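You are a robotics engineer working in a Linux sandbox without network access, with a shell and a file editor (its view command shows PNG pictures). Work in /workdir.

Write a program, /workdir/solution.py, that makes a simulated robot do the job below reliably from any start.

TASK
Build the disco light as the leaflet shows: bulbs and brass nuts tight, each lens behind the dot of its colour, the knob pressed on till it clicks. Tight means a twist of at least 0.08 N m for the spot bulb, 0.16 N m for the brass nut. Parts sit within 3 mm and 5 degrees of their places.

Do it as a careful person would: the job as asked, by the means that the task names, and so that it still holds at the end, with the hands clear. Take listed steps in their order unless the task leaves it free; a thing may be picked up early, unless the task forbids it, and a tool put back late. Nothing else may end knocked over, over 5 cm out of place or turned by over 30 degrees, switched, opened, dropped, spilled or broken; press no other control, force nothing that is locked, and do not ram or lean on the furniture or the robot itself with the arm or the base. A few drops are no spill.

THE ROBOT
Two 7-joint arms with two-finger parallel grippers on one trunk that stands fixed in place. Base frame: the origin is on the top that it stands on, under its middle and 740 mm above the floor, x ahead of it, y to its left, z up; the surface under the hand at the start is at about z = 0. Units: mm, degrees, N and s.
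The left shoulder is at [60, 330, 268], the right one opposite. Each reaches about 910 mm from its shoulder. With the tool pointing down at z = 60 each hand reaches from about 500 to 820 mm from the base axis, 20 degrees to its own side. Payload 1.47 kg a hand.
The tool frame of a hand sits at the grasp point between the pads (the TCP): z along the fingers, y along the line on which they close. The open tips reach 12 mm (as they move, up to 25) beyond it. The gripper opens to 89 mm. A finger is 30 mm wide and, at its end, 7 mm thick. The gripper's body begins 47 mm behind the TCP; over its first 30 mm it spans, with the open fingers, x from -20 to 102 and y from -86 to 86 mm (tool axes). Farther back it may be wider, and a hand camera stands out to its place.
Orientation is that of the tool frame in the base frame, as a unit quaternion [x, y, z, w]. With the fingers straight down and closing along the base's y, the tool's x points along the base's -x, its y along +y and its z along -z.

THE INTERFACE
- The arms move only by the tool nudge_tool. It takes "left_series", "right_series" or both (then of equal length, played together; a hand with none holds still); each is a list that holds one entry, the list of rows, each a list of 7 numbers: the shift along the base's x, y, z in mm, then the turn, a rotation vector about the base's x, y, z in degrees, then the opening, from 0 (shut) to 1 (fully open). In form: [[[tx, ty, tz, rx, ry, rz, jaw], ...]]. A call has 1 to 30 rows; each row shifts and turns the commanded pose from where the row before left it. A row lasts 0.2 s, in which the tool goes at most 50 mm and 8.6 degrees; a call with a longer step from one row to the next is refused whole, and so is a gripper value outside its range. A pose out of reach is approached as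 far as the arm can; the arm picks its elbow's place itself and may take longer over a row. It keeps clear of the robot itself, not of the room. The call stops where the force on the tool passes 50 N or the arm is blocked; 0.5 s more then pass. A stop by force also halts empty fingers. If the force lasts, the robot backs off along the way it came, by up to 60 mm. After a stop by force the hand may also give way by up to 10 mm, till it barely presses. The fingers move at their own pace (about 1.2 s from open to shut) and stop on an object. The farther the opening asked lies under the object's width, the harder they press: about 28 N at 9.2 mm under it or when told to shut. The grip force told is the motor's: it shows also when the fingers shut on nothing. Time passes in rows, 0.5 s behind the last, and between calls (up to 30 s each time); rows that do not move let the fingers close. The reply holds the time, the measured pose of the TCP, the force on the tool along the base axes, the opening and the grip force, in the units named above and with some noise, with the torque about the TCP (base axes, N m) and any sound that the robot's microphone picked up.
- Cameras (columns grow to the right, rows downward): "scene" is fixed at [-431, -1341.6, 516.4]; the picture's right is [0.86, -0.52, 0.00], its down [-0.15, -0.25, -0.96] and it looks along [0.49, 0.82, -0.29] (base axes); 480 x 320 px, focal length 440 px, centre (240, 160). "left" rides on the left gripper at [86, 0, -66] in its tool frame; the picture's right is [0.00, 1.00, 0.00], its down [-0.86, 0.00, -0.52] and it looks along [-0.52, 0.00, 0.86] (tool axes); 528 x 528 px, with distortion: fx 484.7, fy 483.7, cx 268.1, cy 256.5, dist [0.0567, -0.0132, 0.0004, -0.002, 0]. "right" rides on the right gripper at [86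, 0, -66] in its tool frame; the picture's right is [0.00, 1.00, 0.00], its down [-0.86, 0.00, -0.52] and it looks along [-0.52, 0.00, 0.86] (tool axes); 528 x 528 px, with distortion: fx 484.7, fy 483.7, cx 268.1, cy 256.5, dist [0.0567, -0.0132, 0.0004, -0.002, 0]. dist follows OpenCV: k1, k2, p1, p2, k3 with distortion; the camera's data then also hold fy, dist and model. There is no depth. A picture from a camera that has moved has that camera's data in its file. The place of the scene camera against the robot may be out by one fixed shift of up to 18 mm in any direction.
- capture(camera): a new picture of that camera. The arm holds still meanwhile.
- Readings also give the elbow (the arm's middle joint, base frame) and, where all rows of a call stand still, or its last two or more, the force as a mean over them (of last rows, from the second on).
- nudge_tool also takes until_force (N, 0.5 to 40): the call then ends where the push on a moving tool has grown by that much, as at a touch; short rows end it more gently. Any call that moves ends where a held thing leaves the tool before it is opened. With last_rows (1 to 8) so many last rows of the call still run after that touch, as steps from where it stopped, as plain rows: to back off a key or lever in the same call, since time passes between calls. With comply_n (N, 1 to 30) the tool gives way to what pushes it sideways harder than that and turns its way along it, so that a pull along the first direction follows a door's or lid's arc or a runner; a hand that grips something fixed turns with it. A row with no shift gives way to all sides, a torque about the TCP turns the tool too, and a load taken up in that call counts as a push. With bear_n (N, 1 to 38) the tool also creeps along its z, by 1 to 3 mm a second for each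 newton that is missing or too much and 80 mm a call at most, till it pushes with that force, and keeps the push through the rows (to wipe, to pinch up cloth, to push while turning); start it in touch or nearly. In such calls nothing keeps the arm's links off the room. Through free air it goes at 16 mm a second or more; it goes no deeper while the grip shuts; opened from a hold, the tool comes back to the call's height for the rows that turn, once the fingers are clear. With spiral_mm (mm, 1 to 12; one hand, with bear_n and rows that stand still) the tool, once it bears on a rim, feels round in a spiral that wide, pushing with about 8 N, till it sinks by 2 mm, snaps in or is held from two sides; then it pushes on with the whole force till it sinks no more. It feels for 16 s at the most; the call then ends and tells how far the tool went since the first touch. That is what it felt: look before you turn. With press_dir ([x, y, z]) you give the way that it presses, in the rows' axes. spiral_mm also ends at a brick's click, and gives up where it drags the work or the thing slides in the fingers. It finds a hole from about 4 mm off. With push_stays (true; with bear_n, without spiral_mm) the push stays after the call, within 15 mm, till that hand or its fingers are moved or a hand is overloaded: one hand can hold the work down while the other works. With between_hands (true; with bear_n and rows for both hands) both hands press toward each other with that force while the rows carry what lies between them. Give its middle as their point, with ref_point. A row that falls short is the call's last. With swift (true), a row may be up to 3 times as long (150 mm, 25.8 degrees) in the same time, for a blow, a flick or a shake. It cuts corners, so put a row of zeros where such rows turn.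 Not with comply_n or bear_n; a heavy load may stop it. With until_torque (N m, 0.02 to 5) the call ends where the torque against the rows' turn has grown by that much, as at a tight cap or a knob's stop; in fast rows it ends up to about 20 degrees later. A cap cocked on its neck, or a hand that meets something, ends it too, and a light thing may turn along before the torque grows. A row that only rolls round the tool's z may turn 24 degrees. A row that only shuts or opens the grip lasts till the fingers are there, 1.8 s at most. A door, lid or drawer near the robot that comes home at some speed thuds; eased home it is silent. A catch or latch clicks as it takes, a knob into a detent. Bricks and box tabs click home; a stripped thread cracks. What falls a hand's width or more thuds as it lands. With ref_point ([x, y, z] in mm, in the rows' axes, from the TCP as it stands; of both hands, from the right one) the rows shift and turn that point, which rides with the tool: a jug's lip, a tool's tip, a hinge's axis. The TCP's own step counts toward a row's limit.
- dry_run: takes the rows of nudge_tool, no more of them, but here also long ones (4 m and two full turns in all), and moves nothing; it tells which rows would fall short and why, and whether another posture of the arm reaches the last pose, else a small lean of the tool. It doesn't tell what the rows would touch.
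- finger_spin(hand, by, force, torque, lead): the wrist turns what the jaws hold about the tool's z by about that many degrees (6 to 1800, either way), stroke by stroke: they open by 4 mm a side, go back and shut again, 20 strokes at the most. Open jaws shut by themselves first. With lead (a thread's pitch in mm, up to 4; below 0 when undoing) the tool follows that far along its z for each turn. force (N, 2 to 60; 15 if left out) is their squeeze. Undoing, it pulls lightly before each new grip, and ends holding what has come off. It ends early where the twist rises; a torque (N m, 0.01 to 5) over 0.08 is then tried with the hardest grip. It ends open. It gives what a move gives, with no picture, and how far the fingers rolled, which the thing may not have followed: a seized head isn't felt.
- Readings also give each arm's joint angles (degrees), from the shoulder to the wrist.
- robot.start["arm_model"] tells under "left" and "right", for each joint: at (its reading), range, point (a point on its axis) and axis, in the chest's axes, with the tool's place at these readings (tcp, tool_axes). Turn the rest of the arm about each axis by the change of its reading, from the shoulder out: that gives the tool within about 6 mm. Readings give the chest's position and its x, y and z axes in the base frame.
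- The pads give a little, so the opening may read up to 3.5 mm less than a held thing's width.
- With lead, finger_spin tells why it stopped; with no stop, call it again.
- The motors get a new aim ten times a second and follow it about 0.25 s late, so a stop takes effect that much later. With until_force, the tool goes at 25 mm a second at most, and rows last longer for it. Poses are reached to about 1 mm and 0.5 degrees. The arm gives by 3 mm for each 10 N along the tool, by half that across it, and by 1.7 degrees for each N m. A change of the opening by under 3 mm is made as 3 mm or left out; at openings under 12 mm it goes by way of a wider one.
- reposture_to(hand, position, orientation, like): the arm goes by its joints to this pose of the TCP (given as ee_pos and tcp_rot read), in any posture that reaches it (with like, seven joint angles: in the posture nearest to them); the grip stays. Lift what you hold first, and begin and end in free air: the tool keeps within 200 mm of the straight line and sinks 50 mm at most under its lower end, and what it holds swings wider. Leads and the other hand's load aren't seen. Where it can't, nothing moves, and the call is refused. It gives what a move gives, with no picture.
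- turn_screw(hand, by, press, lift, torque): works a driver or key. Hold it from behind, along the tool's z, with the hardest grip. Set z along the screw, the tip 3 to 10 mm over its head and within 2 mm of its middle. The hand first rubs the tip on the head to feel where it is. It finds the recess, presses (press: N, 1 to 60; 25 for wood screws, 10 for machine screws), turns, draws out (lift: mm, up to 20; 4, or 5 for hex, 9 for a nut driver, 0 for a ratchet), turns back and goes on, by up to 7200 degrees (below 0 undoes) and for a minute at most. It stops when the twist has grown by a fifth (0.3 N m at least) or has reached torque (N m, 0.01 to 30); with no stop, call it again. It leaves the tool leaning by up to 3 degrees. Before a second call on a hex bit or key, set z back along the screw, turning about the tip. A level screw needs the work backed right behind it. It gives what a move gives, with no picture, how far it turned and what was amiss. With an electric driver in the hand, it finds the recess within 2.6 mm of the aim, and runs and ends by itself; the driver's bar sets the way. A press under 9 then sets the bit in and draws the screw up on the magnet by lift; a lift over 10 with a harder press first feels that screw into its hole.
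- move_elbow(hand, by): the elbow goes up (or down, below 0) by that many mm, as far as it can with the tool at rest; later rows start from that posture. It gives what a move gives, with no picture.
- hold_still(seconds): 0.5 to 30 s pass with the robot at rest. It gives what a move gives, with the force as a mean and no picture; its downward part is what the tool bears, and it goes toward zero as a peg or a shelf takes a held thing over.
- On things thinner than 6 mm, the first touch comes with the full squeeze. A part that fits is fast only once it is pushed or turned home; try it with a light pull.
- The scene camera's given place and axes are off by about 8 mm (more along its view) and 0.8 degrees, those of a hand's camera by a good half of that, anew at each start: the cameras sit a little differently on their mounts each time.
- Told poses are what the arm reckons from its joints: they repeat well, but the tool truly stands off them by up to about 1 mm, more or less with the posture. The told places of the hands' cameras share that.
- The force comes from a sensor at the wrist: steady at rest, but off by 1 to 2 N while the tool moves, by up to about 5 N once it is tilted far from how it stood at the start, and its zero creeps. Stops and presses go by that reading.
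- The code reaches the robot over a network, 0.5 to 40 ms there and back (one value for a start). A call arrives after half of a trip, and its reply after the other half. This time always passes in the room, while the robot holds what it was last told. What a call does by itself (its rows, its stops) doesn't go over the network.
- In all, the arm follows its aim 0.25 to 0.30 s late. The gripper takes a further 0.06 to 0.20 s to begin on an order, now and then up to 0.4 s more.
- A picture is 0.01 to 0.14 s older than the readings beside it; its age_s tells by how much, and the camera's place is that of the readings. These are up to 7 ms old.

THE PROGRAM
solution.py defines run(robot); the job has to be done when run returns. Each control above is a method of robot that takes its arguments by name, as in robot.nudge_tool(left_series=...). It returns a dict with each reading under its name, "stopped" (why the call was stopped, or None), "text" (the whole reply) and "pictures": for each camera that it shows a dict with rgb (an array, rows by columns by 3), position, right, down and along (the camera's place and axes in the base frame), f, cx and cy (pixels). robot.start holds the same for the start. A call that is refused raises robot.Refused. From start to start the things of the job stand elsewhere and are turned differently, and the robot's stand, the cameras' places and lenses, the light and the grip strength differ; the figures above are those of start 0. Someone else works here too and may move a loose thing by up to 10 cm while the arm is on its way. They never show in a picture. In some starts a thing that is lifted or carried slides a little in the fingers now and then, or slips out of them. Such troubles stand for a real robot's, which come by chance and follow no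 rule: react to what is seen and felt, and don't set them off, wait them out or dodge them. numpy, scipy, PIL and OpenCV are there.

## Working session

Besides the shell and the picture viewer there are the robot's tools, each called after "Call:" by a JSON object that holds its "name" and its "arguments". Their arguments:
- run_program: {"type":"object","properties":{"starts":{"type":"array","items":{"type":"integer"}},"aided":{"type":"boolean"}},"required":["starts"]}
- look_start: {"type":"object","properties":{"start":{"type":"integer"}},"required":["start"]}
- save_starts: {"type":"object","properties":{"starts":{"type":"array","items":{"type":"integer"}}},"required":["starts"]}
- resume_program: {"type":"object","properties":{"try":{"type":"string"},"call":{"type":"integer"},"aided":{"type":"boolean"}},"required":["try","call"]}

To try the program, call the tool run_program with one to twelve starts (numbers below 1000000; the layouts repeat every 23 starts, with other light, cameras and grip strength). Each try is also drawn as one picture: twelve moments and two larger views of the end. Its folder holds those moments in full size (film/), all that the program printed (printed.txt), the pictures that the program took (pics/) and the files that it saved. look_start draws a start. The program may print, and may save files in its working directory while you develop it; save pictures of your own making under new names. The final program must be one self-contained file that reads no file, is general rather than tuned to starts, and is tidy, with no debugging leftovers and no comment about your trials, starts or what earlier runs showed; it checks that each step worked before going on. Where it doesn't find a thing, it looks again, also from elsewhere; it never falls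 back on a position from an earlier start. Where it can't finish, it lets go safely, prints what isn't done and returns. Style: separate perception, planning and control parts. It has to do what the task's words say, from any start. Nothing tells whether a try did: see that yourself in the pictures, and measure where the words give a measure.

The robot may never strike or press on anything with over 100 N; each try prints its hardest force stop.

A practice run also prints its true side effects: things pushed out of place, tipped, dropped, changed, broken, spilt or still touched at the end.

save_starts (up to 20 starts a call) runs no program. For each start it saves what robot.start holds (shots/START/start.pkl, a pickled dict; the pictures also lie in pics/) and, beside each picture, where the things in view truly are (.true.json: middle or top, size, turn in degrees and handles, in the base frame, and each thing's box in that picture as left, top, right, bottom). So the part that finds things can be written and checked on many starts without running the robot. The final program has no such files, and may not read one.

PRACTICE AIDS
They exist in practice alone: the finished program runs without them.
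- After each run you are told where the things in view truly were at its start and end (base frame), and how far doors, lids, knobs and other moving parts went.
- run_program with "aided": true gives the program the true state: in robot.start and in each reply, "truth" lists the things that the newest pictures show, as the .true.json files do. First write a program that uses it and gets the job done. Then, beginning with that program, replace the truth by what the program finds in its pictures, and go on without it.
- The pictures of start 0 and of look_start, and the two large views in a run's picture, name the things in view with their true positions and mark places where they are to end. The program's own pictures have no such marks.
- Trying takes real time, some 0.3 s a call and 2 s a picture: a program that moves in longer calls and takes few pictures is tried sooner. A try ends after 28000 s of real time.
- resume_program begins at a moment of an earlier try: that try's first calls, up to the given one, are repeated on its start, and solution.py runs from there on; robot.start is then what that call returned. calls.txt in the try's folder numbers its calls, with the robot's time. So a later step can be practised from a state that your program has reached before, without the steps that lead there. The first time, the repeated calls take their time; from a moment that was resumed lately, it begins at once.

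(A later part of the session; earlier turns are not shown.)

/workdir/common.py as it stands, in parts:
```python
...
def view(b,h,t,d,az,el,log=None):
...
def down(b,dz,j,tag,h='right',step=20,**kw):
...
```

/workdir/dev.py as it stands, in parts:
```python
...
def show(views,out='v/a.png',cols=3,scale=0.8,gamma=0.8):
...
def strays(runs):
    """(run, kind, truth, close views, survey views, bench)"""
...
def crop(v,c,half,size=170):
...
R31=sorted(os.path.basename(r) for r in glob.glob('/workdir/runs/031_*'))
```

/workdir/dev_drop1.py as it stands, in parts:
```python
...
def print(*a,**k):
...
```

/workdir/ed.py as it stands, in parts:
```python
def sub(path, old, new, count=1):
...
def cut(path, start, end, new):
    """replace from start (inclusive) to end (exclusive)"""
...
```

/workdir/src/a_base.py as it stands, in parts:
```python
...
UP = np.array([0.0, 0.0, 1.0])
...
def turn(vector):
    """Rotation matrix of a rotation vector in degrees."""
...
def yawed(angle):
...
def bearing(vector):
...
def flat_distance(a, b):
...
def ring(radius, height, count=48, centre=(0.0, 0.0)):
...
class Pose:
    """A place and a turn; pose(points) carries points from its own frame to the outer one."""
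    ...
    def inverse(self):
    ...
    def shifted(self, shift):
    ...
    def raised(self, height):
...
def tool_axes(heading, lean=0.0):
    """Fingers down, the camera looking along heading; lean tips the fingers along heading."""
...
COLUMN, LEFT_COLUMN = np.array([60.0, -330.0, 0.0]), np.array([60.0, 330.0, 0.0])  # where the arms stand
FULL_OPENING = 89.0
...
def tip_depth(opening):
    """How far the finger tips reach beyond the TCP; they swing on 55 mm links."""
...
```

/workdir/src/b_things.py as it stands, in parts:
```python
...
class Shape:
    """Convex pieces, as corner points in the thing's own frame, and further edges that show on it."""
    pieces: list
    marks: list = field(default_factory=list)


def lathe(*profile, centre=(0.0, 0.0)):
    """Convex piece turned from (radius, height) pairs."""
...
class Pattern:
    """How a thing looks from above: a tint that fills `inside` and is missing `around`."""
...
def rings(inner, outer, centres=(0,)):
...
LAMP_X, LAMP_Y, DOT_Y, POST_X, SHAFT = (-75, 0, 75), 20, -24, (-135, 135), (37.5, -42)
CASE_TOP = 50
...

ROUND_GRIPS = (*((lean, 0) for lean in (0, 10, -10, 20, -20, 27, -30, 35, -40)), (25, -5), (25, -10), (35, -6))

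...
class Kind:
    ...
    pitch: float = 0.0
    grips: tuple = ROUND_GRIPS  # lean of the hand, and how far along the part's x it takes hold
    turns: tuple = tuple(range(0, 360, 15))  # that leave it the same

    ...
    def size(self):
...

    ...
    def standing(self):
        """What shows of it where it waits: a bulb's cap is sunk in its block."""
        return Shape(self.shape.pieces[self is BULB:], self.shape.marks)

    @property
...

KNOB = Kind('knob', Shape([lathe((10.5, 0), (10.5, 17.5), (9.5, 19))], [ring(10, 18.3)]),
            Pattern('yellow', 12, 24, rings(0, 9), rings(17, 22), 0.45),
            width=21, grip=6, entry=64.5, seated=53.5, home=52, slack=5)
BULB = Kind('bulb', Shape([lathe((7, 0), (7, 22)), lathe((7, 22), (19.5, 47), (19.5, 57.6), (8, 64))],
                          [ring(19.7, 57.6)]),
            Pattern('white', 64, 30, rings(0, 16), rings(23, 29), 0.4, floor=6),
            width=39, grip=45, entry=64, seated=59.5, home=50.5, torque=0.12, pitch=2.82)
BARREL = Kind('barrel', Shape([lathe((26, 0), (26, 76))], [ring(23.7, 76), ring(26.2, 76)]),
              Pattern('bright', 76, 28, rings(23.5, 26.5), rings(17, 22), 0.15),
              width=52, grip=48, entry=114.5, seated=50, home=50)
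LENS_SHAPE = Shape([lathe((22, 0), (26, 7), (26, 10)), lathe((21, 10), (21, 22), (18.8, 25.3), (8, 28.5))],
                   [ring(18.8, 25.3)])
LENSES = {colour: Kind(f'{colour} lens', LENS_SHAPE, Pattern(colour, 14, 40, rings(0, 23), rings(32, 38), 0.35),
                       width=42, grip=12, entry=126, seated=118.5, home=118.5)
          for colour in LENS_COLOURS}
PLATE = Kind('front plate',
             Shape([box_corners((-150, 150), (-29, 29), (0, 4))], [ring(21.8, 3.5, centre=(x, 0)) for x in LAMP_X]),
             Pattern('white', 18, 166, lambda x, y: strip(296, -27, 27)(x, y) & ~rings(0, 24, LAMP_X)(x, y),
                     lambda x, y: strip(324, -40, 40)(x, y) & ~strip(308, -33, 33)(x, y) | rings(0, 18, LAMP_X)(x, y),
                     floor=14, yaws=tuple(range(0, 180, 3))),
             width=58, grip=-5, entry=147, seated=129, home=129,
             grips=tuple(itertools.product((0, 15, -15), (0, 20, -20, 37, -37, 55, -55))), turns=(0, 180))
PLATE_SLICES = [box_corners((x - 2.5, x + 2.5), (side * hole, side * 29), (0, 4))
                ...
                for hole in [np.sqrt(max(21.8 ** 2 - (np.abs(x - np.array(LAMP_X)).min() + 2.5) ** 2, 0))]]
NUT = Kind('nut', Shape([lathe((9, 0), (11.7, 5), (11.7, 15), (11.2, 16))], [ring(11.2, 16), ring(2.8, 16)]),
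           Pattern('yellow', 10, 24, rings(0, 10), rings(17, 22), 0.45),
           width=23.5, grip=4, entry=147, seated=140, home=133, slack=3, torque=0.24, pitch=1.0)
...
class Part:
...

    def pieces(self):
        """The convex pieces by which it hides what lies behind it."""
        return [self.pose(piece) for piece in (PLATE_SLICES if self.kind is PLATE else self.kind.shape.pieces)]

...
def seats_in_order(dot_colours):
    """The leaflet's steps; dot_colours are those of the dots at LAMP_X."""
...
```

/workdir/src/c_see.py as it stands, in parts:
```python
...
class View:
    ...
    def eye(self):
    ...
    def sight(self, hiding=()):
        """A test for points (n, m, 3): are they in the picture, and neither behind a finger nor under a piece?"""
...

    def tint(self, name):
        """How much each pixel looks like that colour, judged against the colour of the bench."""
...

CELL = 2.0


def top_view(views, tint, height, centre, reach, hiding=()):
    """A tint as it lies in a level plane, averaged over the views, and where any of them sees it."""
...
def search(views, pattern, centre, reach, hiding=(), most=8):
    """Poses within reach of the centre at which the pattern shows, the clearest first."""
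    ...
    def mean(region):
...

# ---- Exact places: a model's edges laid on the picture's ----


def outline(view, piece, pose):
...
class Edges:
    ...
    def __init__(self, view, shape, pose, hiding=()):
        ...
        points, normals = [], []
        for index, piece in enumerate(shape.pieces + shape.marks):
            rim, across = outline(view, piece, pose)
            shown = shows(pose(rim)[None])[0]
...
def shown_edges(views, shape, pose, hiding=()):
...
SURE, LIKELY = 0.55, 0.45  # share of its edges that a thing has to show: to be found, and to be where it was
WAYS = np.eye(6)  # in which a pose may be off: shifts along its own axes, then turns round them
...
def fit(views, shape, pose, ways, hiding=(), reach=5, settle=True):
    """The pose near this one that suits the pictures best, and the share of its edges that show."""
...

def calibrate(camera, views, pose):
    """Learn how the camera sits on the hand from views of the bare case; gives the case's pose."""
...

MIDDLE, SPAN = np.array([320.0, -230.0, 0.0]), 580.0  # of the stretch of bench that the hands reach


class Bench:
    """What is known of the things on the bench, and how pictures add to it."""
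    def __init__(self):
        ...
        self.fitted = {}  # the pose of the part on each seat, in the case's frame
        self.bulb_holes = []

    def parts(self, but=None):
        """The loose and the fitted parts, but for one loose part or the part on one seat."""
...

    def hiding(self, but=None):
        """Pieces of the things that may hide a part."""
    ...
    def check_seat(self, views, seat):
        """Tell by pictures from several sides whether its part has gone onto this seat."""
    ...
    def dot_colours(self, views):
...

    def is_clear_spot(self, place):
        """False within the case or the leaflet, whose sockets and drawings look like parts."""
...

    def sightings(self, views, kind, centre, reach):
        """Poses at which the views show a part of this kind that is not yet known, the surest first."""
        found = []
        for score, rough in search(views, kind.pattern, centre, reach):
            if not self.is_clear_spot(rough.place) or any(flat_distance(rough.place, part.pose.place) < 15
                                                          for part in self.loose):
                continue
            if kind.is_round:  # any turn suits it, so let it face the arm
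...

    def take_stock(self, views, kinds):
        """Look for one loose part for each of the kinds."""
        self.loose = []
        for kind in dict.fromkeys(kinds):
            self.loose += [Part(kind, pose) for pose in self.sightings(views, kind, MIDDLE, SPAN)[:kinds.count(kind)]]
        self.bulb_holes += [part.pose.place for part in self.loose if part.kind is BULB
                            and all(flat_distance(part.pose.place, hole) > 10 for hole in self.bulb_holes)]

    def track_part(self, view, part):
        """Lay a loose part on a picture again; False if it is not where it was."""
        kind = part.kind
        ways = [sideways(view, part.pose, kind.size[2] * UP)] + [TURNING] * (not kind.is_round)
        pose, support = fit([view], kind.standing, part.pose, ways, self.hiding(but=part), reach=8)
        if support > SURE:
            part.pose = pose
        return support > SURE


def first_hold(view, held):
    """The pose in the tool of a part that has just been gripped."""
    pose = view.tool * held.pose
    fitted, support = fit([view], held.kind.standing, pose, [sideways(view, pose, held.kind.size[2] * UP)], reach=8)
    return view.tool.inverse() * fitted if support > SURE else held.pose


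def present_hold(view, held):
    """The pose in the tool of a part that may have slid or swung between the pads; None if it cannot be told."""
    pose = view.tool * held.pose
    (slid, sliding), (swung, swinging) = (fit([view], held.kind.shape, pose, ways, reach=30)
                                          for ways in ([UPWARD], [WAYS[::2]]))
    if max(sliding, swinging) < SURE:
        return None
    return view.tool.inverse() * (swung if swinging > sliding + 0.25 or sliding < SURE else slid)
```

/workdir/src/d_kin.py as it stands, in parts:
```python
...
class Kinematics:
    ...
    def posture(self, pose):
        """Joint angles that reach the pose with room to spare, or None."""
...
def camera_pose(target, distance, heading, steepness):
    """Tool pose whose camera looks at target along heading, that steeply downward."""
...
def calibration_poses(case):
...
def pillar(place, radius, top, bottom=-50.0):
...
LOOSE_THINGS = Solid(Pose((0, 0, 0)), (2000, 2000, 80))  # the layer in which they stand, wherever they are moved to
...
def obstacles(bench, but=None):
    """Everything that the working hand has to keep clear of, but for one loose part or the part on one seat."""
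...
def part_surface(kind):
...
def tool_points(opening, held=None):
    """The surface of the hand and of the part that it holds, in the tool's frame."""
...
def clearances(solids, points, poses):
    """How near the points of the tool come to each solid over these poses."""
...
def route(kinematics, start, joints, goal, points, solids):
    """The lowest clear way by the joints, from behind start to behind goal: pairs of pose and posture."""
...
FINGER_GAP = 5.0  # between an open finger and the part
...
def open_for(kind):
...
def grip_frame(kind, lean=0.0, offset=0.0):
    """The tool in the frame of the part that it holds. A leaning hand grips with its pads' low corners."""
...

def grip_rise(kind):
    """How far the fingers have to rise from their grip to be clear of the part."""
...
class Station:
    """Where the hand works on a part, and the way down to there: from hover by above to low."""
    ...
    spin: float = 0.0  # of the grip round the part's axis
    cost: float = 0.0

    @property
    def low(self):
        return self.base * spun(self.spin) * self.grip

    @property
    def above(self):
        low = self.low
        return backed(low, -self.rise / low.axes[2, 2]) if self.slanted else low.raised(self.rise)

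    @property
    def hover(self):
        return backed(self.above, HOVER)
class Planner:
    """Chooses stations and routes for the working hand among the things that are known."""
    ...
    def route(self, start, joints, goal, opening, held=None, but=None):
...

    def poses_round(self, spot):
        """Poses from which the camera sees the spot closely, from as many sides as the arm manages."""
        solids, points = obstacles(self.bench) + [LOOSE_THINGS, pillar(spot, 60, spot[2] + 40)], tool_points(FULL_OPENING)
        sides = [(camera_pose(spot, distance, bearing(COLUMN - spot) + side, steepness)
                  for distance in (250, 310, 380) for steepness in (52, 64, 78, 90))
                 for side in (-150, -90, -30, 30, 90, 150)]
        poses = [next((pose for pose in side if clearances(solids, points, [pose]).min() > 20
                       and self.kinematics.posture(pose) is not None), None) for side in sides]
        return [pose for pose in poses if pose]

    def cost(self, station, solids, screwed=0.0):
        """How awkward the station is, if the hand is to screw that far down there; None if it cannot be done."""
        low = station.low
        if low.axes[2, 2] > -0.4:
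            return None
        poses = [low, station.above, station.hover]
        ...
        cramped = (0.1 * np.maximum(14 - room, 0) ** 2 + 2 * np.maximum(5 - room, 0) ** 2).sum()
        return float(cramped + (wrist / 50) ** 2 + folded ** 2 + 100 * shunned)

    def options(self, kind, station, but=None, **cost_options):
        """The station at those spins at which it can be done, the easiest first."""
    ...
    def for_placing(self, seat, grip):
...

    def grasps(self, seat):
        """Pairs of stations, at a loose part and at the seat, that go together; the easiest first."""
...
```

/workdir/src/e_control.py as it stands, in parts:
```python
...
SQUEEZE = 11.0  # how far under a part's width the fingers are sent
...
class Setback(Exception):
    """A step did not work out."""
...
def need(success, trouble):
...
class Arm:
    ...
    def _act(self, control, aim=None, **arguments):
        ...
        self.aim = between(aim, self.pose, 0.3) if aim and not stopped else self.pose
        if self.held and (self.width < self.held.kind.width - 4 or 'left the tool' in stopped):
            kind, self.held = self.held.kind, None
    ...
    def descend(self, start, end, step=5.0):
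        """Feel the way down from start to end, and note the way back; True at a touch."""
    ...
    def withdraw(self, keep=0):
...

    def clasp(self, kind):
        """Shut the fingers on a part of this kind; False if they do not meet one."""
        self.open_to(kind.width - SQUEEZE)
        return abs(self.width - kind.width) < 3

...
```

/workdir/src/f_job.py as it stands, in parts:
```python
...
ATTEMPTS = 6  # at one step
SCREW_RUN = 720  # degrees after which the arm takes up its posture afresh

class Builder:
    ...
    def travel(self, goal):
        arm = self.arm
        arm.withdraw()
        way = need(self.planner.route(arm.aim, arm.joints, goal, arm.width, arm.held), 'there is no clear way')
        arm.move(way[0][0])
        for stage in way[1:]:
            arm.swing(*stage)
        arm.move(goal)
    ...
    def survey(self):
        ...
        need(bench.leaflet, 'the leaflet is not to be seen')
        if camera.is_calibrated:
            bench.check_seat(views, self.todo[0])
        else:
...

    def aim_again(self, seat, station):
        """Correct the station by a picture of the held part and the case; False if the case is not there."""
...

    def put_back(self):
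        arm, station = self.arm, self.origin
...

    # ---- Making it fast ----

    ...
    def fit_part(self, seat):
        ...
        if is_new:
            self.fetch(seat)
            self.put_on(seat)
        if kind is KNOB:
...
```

View /workdir/v/a.png

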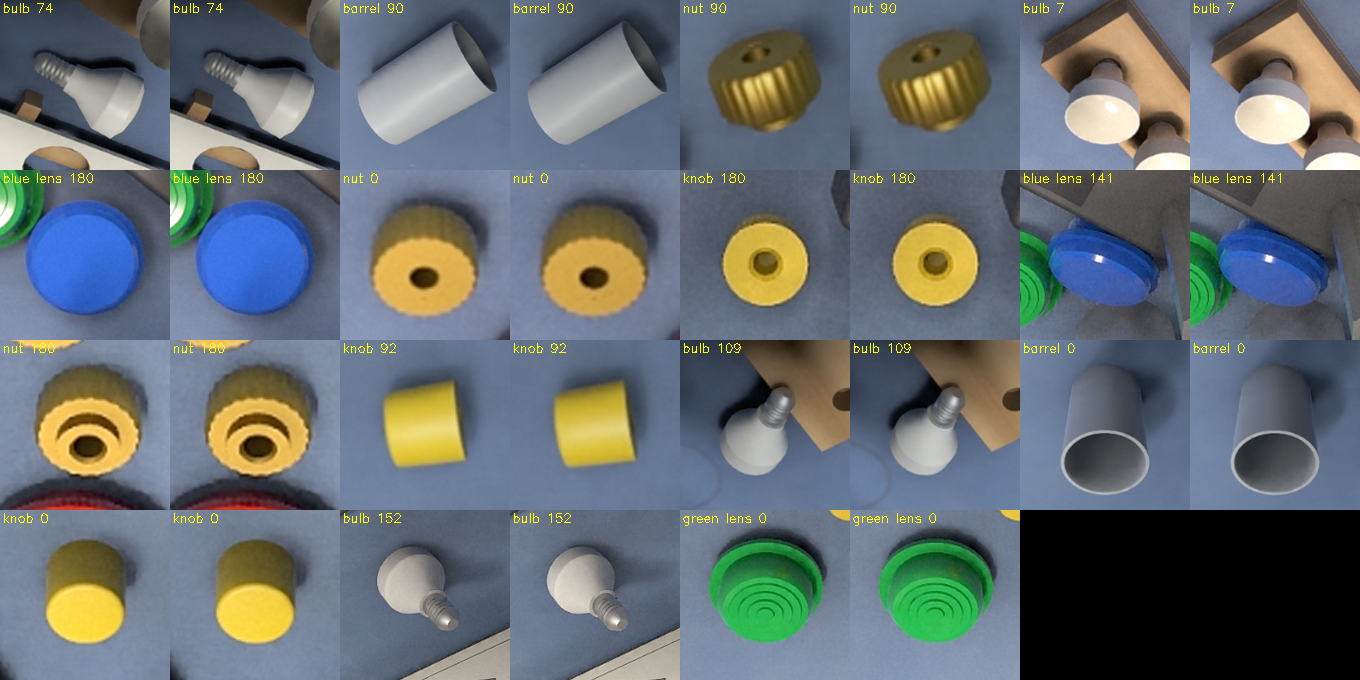

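```bash
cd /workdir; cp -r src src_ctx6; python3 - <<'E'
from ed import *
# ---- shapes
sub('src/b_things.py','''    marks: list = field(default_factory=list)
''','''    marks: list = field(default_factory=list)
    under: list = field(default_factory=list)  # marks that show from below
''')
sub('src/b_things.py','''        return Shape(self.shape.pieces[self is BULB:], self.shape.marks)
''','''        return replace(self.shape, pieces=self.shape.pieces[self is BULB:])

    @property
    def middle(self):
        """Of what shows of it."""
        return UP * (np.vstack(self.standing.pieces)[:, 2].min() + self.size[2]) / 2

    @property
    def waist(self):
        """The middle of its widest stretch."""
        points = np.vstack(self.shape.pieces)
        return UP * points[points[:, 0] == self.size[0], 2].mean()

    @property
    def patch(self):
        """How it looks from above whichever way up it lies."""
        if not self.is_round:
            return self.pattern
        inner, outer = min(self.size - self.middle), np.linalg.norm((self.size - self.middle)[1:])
        return Pattern('foreign' if self is BARREL else self.pattern.tint, 0, outer + 10,
                       rings(0, inner), rings(outer + 3, outer + 9))
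''')
sub('src/b_things.py',"[ring(10, 18.3)]),","[ring(10, 18.3)],\n                          [ring(10.4, 0), ring(4.5, 0)]),")
sub('src/b_things.py',"[ring(23.7, 76), ring(26.2, 76)]),","[ring(23.7, 76), ring(26.2, 76)],\n                              [ring(23.7, 0), ring(26.2, 0)]),")
sub('src/b_things.py',"[ring(18.8, 25.3)])","[ring(18.8, 25.3)], [ring(22.5, 0)])")
sub('src/b_things.py',"Shape([lathe((9, 0), (11.7, 5), (11.7, 15), (11.2, 16))], [ring(11.2, 16), ring(2.8, 16)]),",
"Shape([lathe((7, 0), (7, 4)), lathe((11.7, 4), (11.7, 15), (11.2, 16))],\n                        [ring(11.2, 16), ring(2.8, 16)], [ring(7, 0), ring(4, 0), ring(11.5, 4)]),")
sub('src/b_things.py','''    def pieces(self):
        """The convex''','''    @property
    def middle(self):
        return self.pose(self.kind.middle)

    @property
    def is_ready(self):
        """Whether one grip takes it from here to its seat. A bulb cannot be stood up, so it may lie."""
        return self.pose.tilt < (85 if self.kind is BULB else 30)

    def pieces(self):
        """The convex''')
# ---- perception
sub('src/c_see.py',"    def tint(self, name):","    @lru_cache(maxsize=40)\n    def tint(self, name):")
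sub('src/c_see.py','''        for index, piece in enumerate(shape.pieces + shape.marks):
''','''        eye_height = pose.inverse()(view.eye.place)[2]
        marks = ([mark for mark in shape.marks if mark[0, 2] < eye_height]
                 + [mark for mark in shape.under if mark[0, 2] > eye_height])
        for index, piece in enumerate(shape.pieces + marks):
''')
sub('src/c_see.py','''

# ---- Exact places''','''

def patches(views, kind, centre, reach, heights, hiding):
    """Poses at any of these heights at which a patch of this kind's tint and size shows, the clearest first."""
    found = [each for height in heights
             for each in search(views, replace(kind.patch, height=height, floor=height), centre, reach, hiding)]
    return [pose for _, pose in sorted(found, key=lambda each: -each[0])]


def bare_spots(views):
    """Places with nothing but the bench's top all round them."""
    plane, foreign, seen = top_view(views, 'foreign', 0, MIDDLE, SPAN)
    room = CELL * cv2.distanceTransform(((foreign < 0.5) * seen).astype(np.uint8), cv2.DIST_L2, 3)
    return plane[::25, ::25][room[::25, ::25] > 70]


# ---- Exact places''')
sub('src/c_see.py','''CELL = 2.0
''','''CELL = 2.0
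MIDDLE, SPAN = np.array([320.0, -230.0, 0.0]), 580.0  # of the stretch of bench that the hands reach
''')
sub('src/c_see.py','''MIDDLE, SPAN = np.array([320.0, -230.0, 0.0]), 580.0  # of the stretch of bench that the hands reach


class Bench''','''FLOORS = (0, 26, CASE_TOP, 130)  # on which a fallen part may lie: the bench, the bulbs' block, the case, the plate


class Bench''')
sub('src/c_see.py','''def calibrate(camera''','''def attitude(tilt, heading):
    return yawed(heading) @ turn((0, tilt, 0))


def fit_any_way_up(views, kind, rough, hiding):
    """The pose of a part whose middle is about at rough, however it has fallen, and the share of its edges that show."""
    if kind.is_round:
        ways, rows = WAYS[:5], ((0, 1), (35, 6), (72, 10), (108, 10), (145, 6), (180, 1))
        attitudes = [attitude(tilt, 360 * step / steps) for tilt, steps in rows for step in range(steps)]
    else:
        ways, attitudes = WAYS, [rough.axes @ turn((tilt, 0, 0)) for tilt in (0, 15, -15)]

    def evidence(found):
        return (found[1] - 0.5) * sum(len(each.points) for each in shown_edges(views, kind.shape, found[0], hiding))

    fits = [fit(views, kind.shape, Pose(rough.place - axes @ kind.middle, axes), [ways], hiding, 8) for axes in attitudes]
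    return max((fit(views, kind.shape, pose, [ways], hiding) for pose, _ in sorted(fits, key=evidence)[-4:]), key=evidence)


def settled(kind, pose):
    """The pose of a round part with its y level; within a few degrees of upright, it is taken to be so."""
    axis = pose.axes[:, 2] * (np.sign(pose.axes[2, 2]) if kind is BARREL else 1)
    tilt = np.degrees(np.arccos(np.clip(axis[2], -1, 1)))
    axes = attitude(tilt, bearing(axis)) if tilt > 4 else yawed(bearing(COLUMN - pose.place))
    return Pose(pose(kind.middle) - axes @ kind.middle, axes)


def calibrate(camera''')
sub('src/c_see.py','''        self.bulb_holes = []
''','''        self.bulb_holes = []
        self.bare = []  # spots on which a part may be set down
''')
cut('src/c_see.py','    def is_clear_spot(','    def sightings(','''    def is_on_case(self, place):
        return (np.abs(self.case.inverse()(place)[:2]) < (155, 65)).all()

    def is_taken(self, place):
        """True at a known part and within the leaflet, whose drawings look like parts."""
        x, y, _ = self.leaflet.inverse()(place)
        return abs(x) < 210 and y > 0 or any(np.linalg.norm(place - part.middle) < min(part.kind.size) + 8
                                             for part in self.parts())

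''')
sub('src/c_see.py','''            if not self.is_clear_spot(rough.place) or any(flat_distance(rough.place, part.pose.place) < 15
                                                          for part in self.loose):
''','''            if self.is_on_case(rough.place) or self.is_taken(rough(kind.middle)):
''')
sub('src/c_see.py','''    def sightings(self, views, kind, centre, reach):
        """Poses at which the views show a part of this kind that is not yet known, the surest first."""
        found = []
        for score, rough in search(views, kind.pattern, centre, reach):''','''    def sightings(self, views, kind):
        """Poses at which the views show an upright part of this kind that is not yet known, the surest first."""
        found = []
        for score, rough in search(views, kind.pattern, MIDDLE, SPAN):''')
cut('src/c_see.py','    def take_stock(','    def track_part(','''    def take_stock(self, views, kinds):
        """Look for one upright loose part for each of the kinds."""
        for kind in dict.fromkeys(kinds):
            self.loose += [Part(kind, pose) for pose in self.sightings(views, kind)[:kinds.count(kind)]]
        self.bulb_holes = [part.pose.place for part in self.loose if part.kind is BULB]

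    def check_stock(self, views):
        """Forget the loose parts that are no longer where they were."""
        for part in list(self.loose):
            pose, support = fit(views, part.kind.standing, part.pose, [WAYS[:3]], self.hiding(but=part))
            if support < SURE or np.linalg.norm(pose.place - part.pose.place) > 3:
                self.loose.remove(part)

    def suspects(self, views, kind):
        """Rough poses of the middles of what may be a missing part of this kind, the likeliest first."""
        heights = [floor + min(kind.size - kind.middle) for floor in FLOORS[:1 if kind is BARREL else None]]
        sockets = [self.case((x, LAMP_Y, 64)) for x in LAMP_X]
        found = [pose * Pose(kind.middle) for pose in self.sightings(views, kind)]
        for pose in patches(views, kind, MIDDLE, SPAN, heights, self.hiding()):
            if (not self.is_taken(pose.place) and all(flat_distance(pose.place, each.place) > 35 for each in found)
                    and all(np.linalg.norm(pose.place - socket) > 25 for socket in sockets)):
                found.append(pose)
        return found

    def identify(self, views, kind, rough):
        """Take a part into stock if the views show one near the rough pose of its middle, whichever way up."""
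        views, hiding = [view for view in views if view.sight()(rough.place[None, None]).all()], self.hiding()
        heights = np.arange(max(rough.place[2] - 24, 2), rough.place[2] + 25, 6)
        rough = next((pose for pose in patches(views, kind, rough.place, 45, heights, hiding)
                      if not self.is_taken(pose.place)), rough)
        pose, support = fit_any_way_up(views, kind, rough, hiding)
        if support > SURE and not self.is_taken(pose(kind.middle)):
            self.loose.append(Part(kind, settled(kind, pose) if kind.is_round else pose))

''')
sub('src/c_see.py','''    def hiding(self, but=None):''','''    def stock(self, kind):
        return [part for part in self.loose if part.kind is kind]

    def hiding(self, but=None):''')
# ---- planning
cut('src/d_kin.py',"    def poses_round(self","    def cost(self",'''    def poses_round(self, spot):
        """Poses from which the camera sees the spot closely, from as many sides as the arm manages."""
        solids = obstacles(self.bench) + [LOOSE_THINGS, pillar(spot, 60, spot[2] + 40)]
        sides = [[camera_pose(spot, distance, bearing(COLUMN - spot) + side, steepness)
                  for distance in (250, 310, 380) for steepness in (52, 64, 78, 90)] for side in range(-150, 180, 60)]
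        poses = [next((pose for pose in side if clearances(solids, tool_points(FULL_OPENING), [pose]).min() > 20
                       and self.kinematics.posture(pose) is not None), None) for side in sides]
        return [pose for pose in poses if pose]

''')
sub('src/d_kin.py',"        if low.axes[2, 2] > -0.4:\n","        askew = abs(low.axes[2, 1])\n        if low.axes[2, 2] > -0.4 or askew > 0.35:\n")
sub('src/d_kin.py',"+ folded ** 2 + 100 * shunned)","+ folded ** 2 + 100 * (askew + shunned))")
sub('src/d_kin.py',"    cost: float = 0.0\n","    cost: float = 0.0\n    sequel: 'Station' = None  # where the part is to go from here\n")
sub('src/d_kin.py','''def grip_rise(kind):''','''def turning_frames(kind, tilt):
    """Ways to take a part that lies at this tilt and to set it down nearer to upright.

    Each is a cost, the tool in the part's frame, and the part in a frame on the bench under where it is set down.
    """
    width = 2 * kind.size[0]
    for swing, lean, side in itertools.product((90, 72), (20, 30, 40, 50), (0, 180)):
        lying, turned = (Pose((0, 0, 0), attitude(each, 0)) for each in (tilt, max(tilt - swing, 74 * (kind is BULB))))
        lying, turned = (pose.raised(-pose(part_surface(kind))[:, 2].min()) for pose in (lying, turned))
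        turned = turned.shifted(-turned(kind.middle) * (1, 1, 0))
        axes = tool_axes(0, tilt - lean) @ yawed(side)
        for depth, along in itertools.product((16, 10, 6, 3, 1, -1), (0, 4, -4, 8, -8)):
            grip = Pose(kind.waist - axes @ (along, 0, tip_depth(width) - depth), axes)
            if all((pose * grip)(tool_points(width))[:, 2].min() > 1 for pose in (lying, turned)):
                yield 0.3 * turned.tilt - 2 * depth, grip, turned
                break


def grip_rise(kind):''')
cut('src/d_kin.py','''    def grasps(self, seat):''',None,'''    def passable(self, picks):
        """Those of the easiest stations at loose parts from which there is a clear way on to their sequels."""
        return (pick for pick in sorted(picks, key=lambda pick: pick.cost + pick.sequel.cost)[:12]
                if self.route(pick.hover, self.kinematics.posture(pick.hover), pick.sequel.hover, pick.opening,
                              Part(pick.part.kind, pick.grip.inverse()), pick.part))

    def for_taking(self, seat):
        """Stations at the loose parts from which one can be put on the seat."""
        kind, picks = seat.kind, []
        for lean, offset, lift in kind.grips:
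            cost = 0.4 * abs(lean) + 45 * abs(offset) / kind.size[0] + 20 * lift
            if any(pick.cost + pick.sequel.cost < cost for pick in picks):
                continue
            grip = grip_frame(kind, lean, offset).raised(lift)
            for place in self.for_placing(seat, grip)[:1]:
                for part in filter(attrgetter('is_ready'), self.bench.stock(kind)):
                    station = Station(part.pose, grip, open_for(kind), grip_rise(kind), kind is not BULB, part,
                                      cost=cost, sequel=place)
                    picks += self.options(kind, station, part)[:4]
        return self.passable(picks)

    def for_turning(self, part):
        """Stations at a fallen part from which it can be set down on a bare spot, nearer to upright."""
        kind, picks = part.kind, []
        opening = 2 * (kind.size[0] + FINGER_GAP)
        spots = sorted(self.bench.bare, key=lambda spot: flat_distance(spot, part.middle)
                       + 3 * abs(flat_distance(spot, COLUMN) - 380))[:8]
        for cost, grip, turned in turning_frames(kind, part.pose.tilt):
            takes = self.options(kind, Station(part.pose, grip, opening, 45, True, part, cost=cost), part)[:3]
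            places = (self.options(kind, Station(Pose(spot), turned * grip, opening, 30, True), part) for spot in spots)
            for place in next(filter(None, places), [])[:1] if takes else []:
                picks += [replace(take, sequel=place) for take in takes]
        return self.passable(picks)
''')
sub('src/b_things.py',"ROUND_GRIPS = (*((lean, 0) for lean in (0, 10, -10, 20, -20, 27, -30, 35, -40)), (25, -5), (25, -10), (35, -6))",
"ROUND_GRIPS = (*((lean, 0, 0) for lean in (0, 10, -10, 20, -20, 27, -30, 35, -40, 50, -50)),\n               (25, -5, 0), (25, -10, 0), (35, -6, 0))")
sub('src/b_things.py',"# lean of the hand, and how far along the part's x it takes hold","# lean of the hand, and how far along the part's x and z it is shifted")
sub('src/b_things.py',"(0, 20, -20, 37, -37, 55, -55))), turns","(0, 20, -20, 37, -37, 55, -55), (0, 6))), turns")
# ---- control
sub('src/e_control.py',"self.width < self.held.kind.width - 4 or","self.width < self.opening + SQUEEZE - 4 or")
sub('src/e_control.py','''    def clasp(self, kind):
        """Shut the fingers on a part of this kind; False if they do not meet one."""
        self.open_to(kind.width - SQUEEZE)
        return abs(self.width - kind.width) < 3''','''    def clasp(self, width):
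        """Shut the fingers on a part of this width; False if they do not meet one."""
        self.open_to(width - SQUEEZE)
        return abs(self.width - width) < 3''')
# ---- job
cut('src/f_job.py',"        if camera.is_calibrated:\n            bench.check_seat","    def aim_again",'''        bench.bare = bare_spots(views)
        if camera.is_calibrated:
            bench.check_seat(views, self.todo[0])
            bench.check_stock(views)
        else:
            views += self.look_from(calibration_poses(bench.case))
            bench.case = calibrate(camera, views, bench.case)
            need(camera.is_calibrated, 'the case does not look as it should')
            self.todo = seats_in_order(bench.dot_colours(views))
            bench.take_stock(views, [seat.kind for seat in self.todo])
        for kind, count in Counter(seat.kind for seat in self.todo if seat not in bench.fitted).items():
            suspects = bench.suspects(views, kind)[:SUSPECTS] if len(bench.stock(kind)) < count else []
            for rough in suspects:
                if len(bench.stock(kind)) < count:
                    self.inspect(kind, rough, views)

    def inspect(self, kind, rough, far_views=()):
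        """Look from all sides at what may be a part that has been moved or has fallen."""
        views = self.look_from(self.planner.poses_round(rough.place))
        self.bench.identify([*views, *far_views] if len(views) < 4 or kind is PLATE else views, kind, rough)

    # ---- Moving a part ----

    def fetch(self, kind, options):
        arm, bench = self.arm, self.bench
        arm.open_to(open_for(kind))
        station = self.go_over(options)
        part = station.part
        if station.opening != arm.opening:
            arm.open_to(station.opening)
        for stretch in (attrgetter('hover', 'above'), attrgetter('above', 'low')):
            need(bench.track_part(self.look(), part), f'the {kind.name} is not where it was')
            station.base = part.pose
            need(not arm.descend(*stretch(station)), f'the hand met something on its way to the {kind.name}')
        need(arm.clasp(station.opening - 2 * FINGER_GAP), f'the fingers missed the {kind.name}')
        bench.loose.remove(part)
        self.origin = station
        arm.held = Part(kind, station.grip.inverse())
        arm.held.pose = first_hold(self.look(), arm.held)
        arm.withdraw()

    def lay_down(self, station):
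        """Lower the held part till it bears, and let go."""
        arm = self.arm
        self.travel(station.hover)
        if not arm.descend(station.hover, station.above):
            arm.descend(station.above, station.low.raised(-8), step=2)
        arm.open_to(station.opening)
        arm.withdraw()

    def make_ready(self, kind):
        """Turn a fallen part over, a quarter turn at a time, till there is one that can be put on."""
        for _ in range(ATTEMPTS):
            parts = need(self.bench.stock(kind), f'the {kind.name} is not to be seen')
            if any(part.is_ready for part in parts):
                return
            self.fetch(kind, lambda: self.planner.for_turning(parts[0]))
            self.lay_down(self.origin.sequel)
            self.inspect(kind, self.origin.sequel.base * Pose(kind.size[0] * UP))
        raise Setback(f'the {kind.name} cannot be stood up')

''')
cut('src/f_job.py',"    def put_back(self):","    # ---- Making it fast","")
sub('src/f_job.py',"            self.fetch(seat)\n","            self.make_ready(kind)\n            self.fetch(kind, lambda: self.planner.for_taking(seat))\n")
sub('src/f_job.py',"            arm.withdraw()\n            self.put_back()\n        elif arm.way_out:\n            arm.open_to(open_for(self.todo[0].kind))\n","            self.lay_down(self.origin)\n        elif arm.way_out:\n            arm.open_to(max(arm.opening, open_for(self.todo[0].kind)))\n")
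sub('src/f_job.py',"SCREW_RUN = 720","SUSPECTS = 4  # that are looked at closely for one missing part\nSCREW_RUN = 720")
E
python3 build.py && python3 -c "import solution"; cat > t14.py <<'E'
exec(open('dev.py').read())
for k,t in ((NUT,180),(NUT,90),(KNOB,180),(KNOB,90),(LENSES['red'],180),(LENSES['red'],113),(BARREL,90),(BULB,180),(BULB,110)):
    print(k.name,t,[(round(c),round(tn.tilt)) for c,g,tn in turning_frames(k,t)])
E
python3 t14.py
```

```text
nut 180 [(34, 108)]
nut 90 [(3, 18), (7, 18), (7, 18), (7, 18), (7, 18), (3, 18), (7, 18)]
knob 180 [(30, 108), (34, 108), (34, 108), (34, 108), (34, 108), (30, 108)]
knob 90 [(3, 18), (7, 18), (7, 18), (7, 18), (7, 18), (3, 18)]
red lens 180 [(7, 90), (7, 90), (7, 90), (7, 90), (7, 90), (7, 90), (12, 108), (12, 108), (12, 108), (12, 108), (12, 108), (12, 108), (12, 108), (12, 108)]
red lens 113 [(-13, 23), (-13, 23), (1, 23), (-13, 23), (-5, 23), (-5, 23), (6, 41), (-20, 41), (-8, 41), (-8, 41), (-8, 41), (-8, 41), (-8, 41), (-8, 41)]
barrel 90 [(-32, 0), (-6, 0), (-32, 0), (-32, 0), (-32, 0), (-32, 0), (-32, 0), (-27, 18), (-27, 18), (-27, 18), (-27, 18), (-27, 18), (-27, 18), (-27, 18), (-27, 18)]
bulb 180 [(21, 90), (21, 90), (29, 90), (21, 90), (21, 90), (29, 90), (30, 108), (26, 108), (26, 108), (26, 108), (20, 108), (20, 108), (20, 108), (34, 108)]
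bulb 110 [(2, 74), (2, 74), (-10, 74), (-10, 74), (-10, 74), (-10, 74), (-10, 74), (2, 74), (2, 74), (2, 74), (-10, 74), (-10, 74), (-10, 74), (-10, 74), (-10, 74), (2, 74)]
```

```bash
cd /workdir && ls && wc -l src/*.py
```

```text
ba.pkl
ba.py
ba2.py
build.py
common.py
cs.py
dev.py
dev_drop.py
dev_drop1.py
dev_log.py
dev_p1.py
dev_p2.py
dev_survey.py
dev_x.py
dv.py
ed.py
lay.py
mos.py
pics
runs
shots
solution.py
src
src_ctx2
src_ctx3
src_ctx6
start0
t.py
t1.py
t10.py
t11.py
t12.py
t13.py
t14.py
t2.py
t3.py
t4.py
t5.py
t6.py
t7.py
t8.py
t9.py
v
  139 src/a_base.py
  191 src/b_things.py
  527 src/c_see.py
  401 src/d_kin.py
  157 src/e_control.py
  256 src/f_job.py
 1671 total
```

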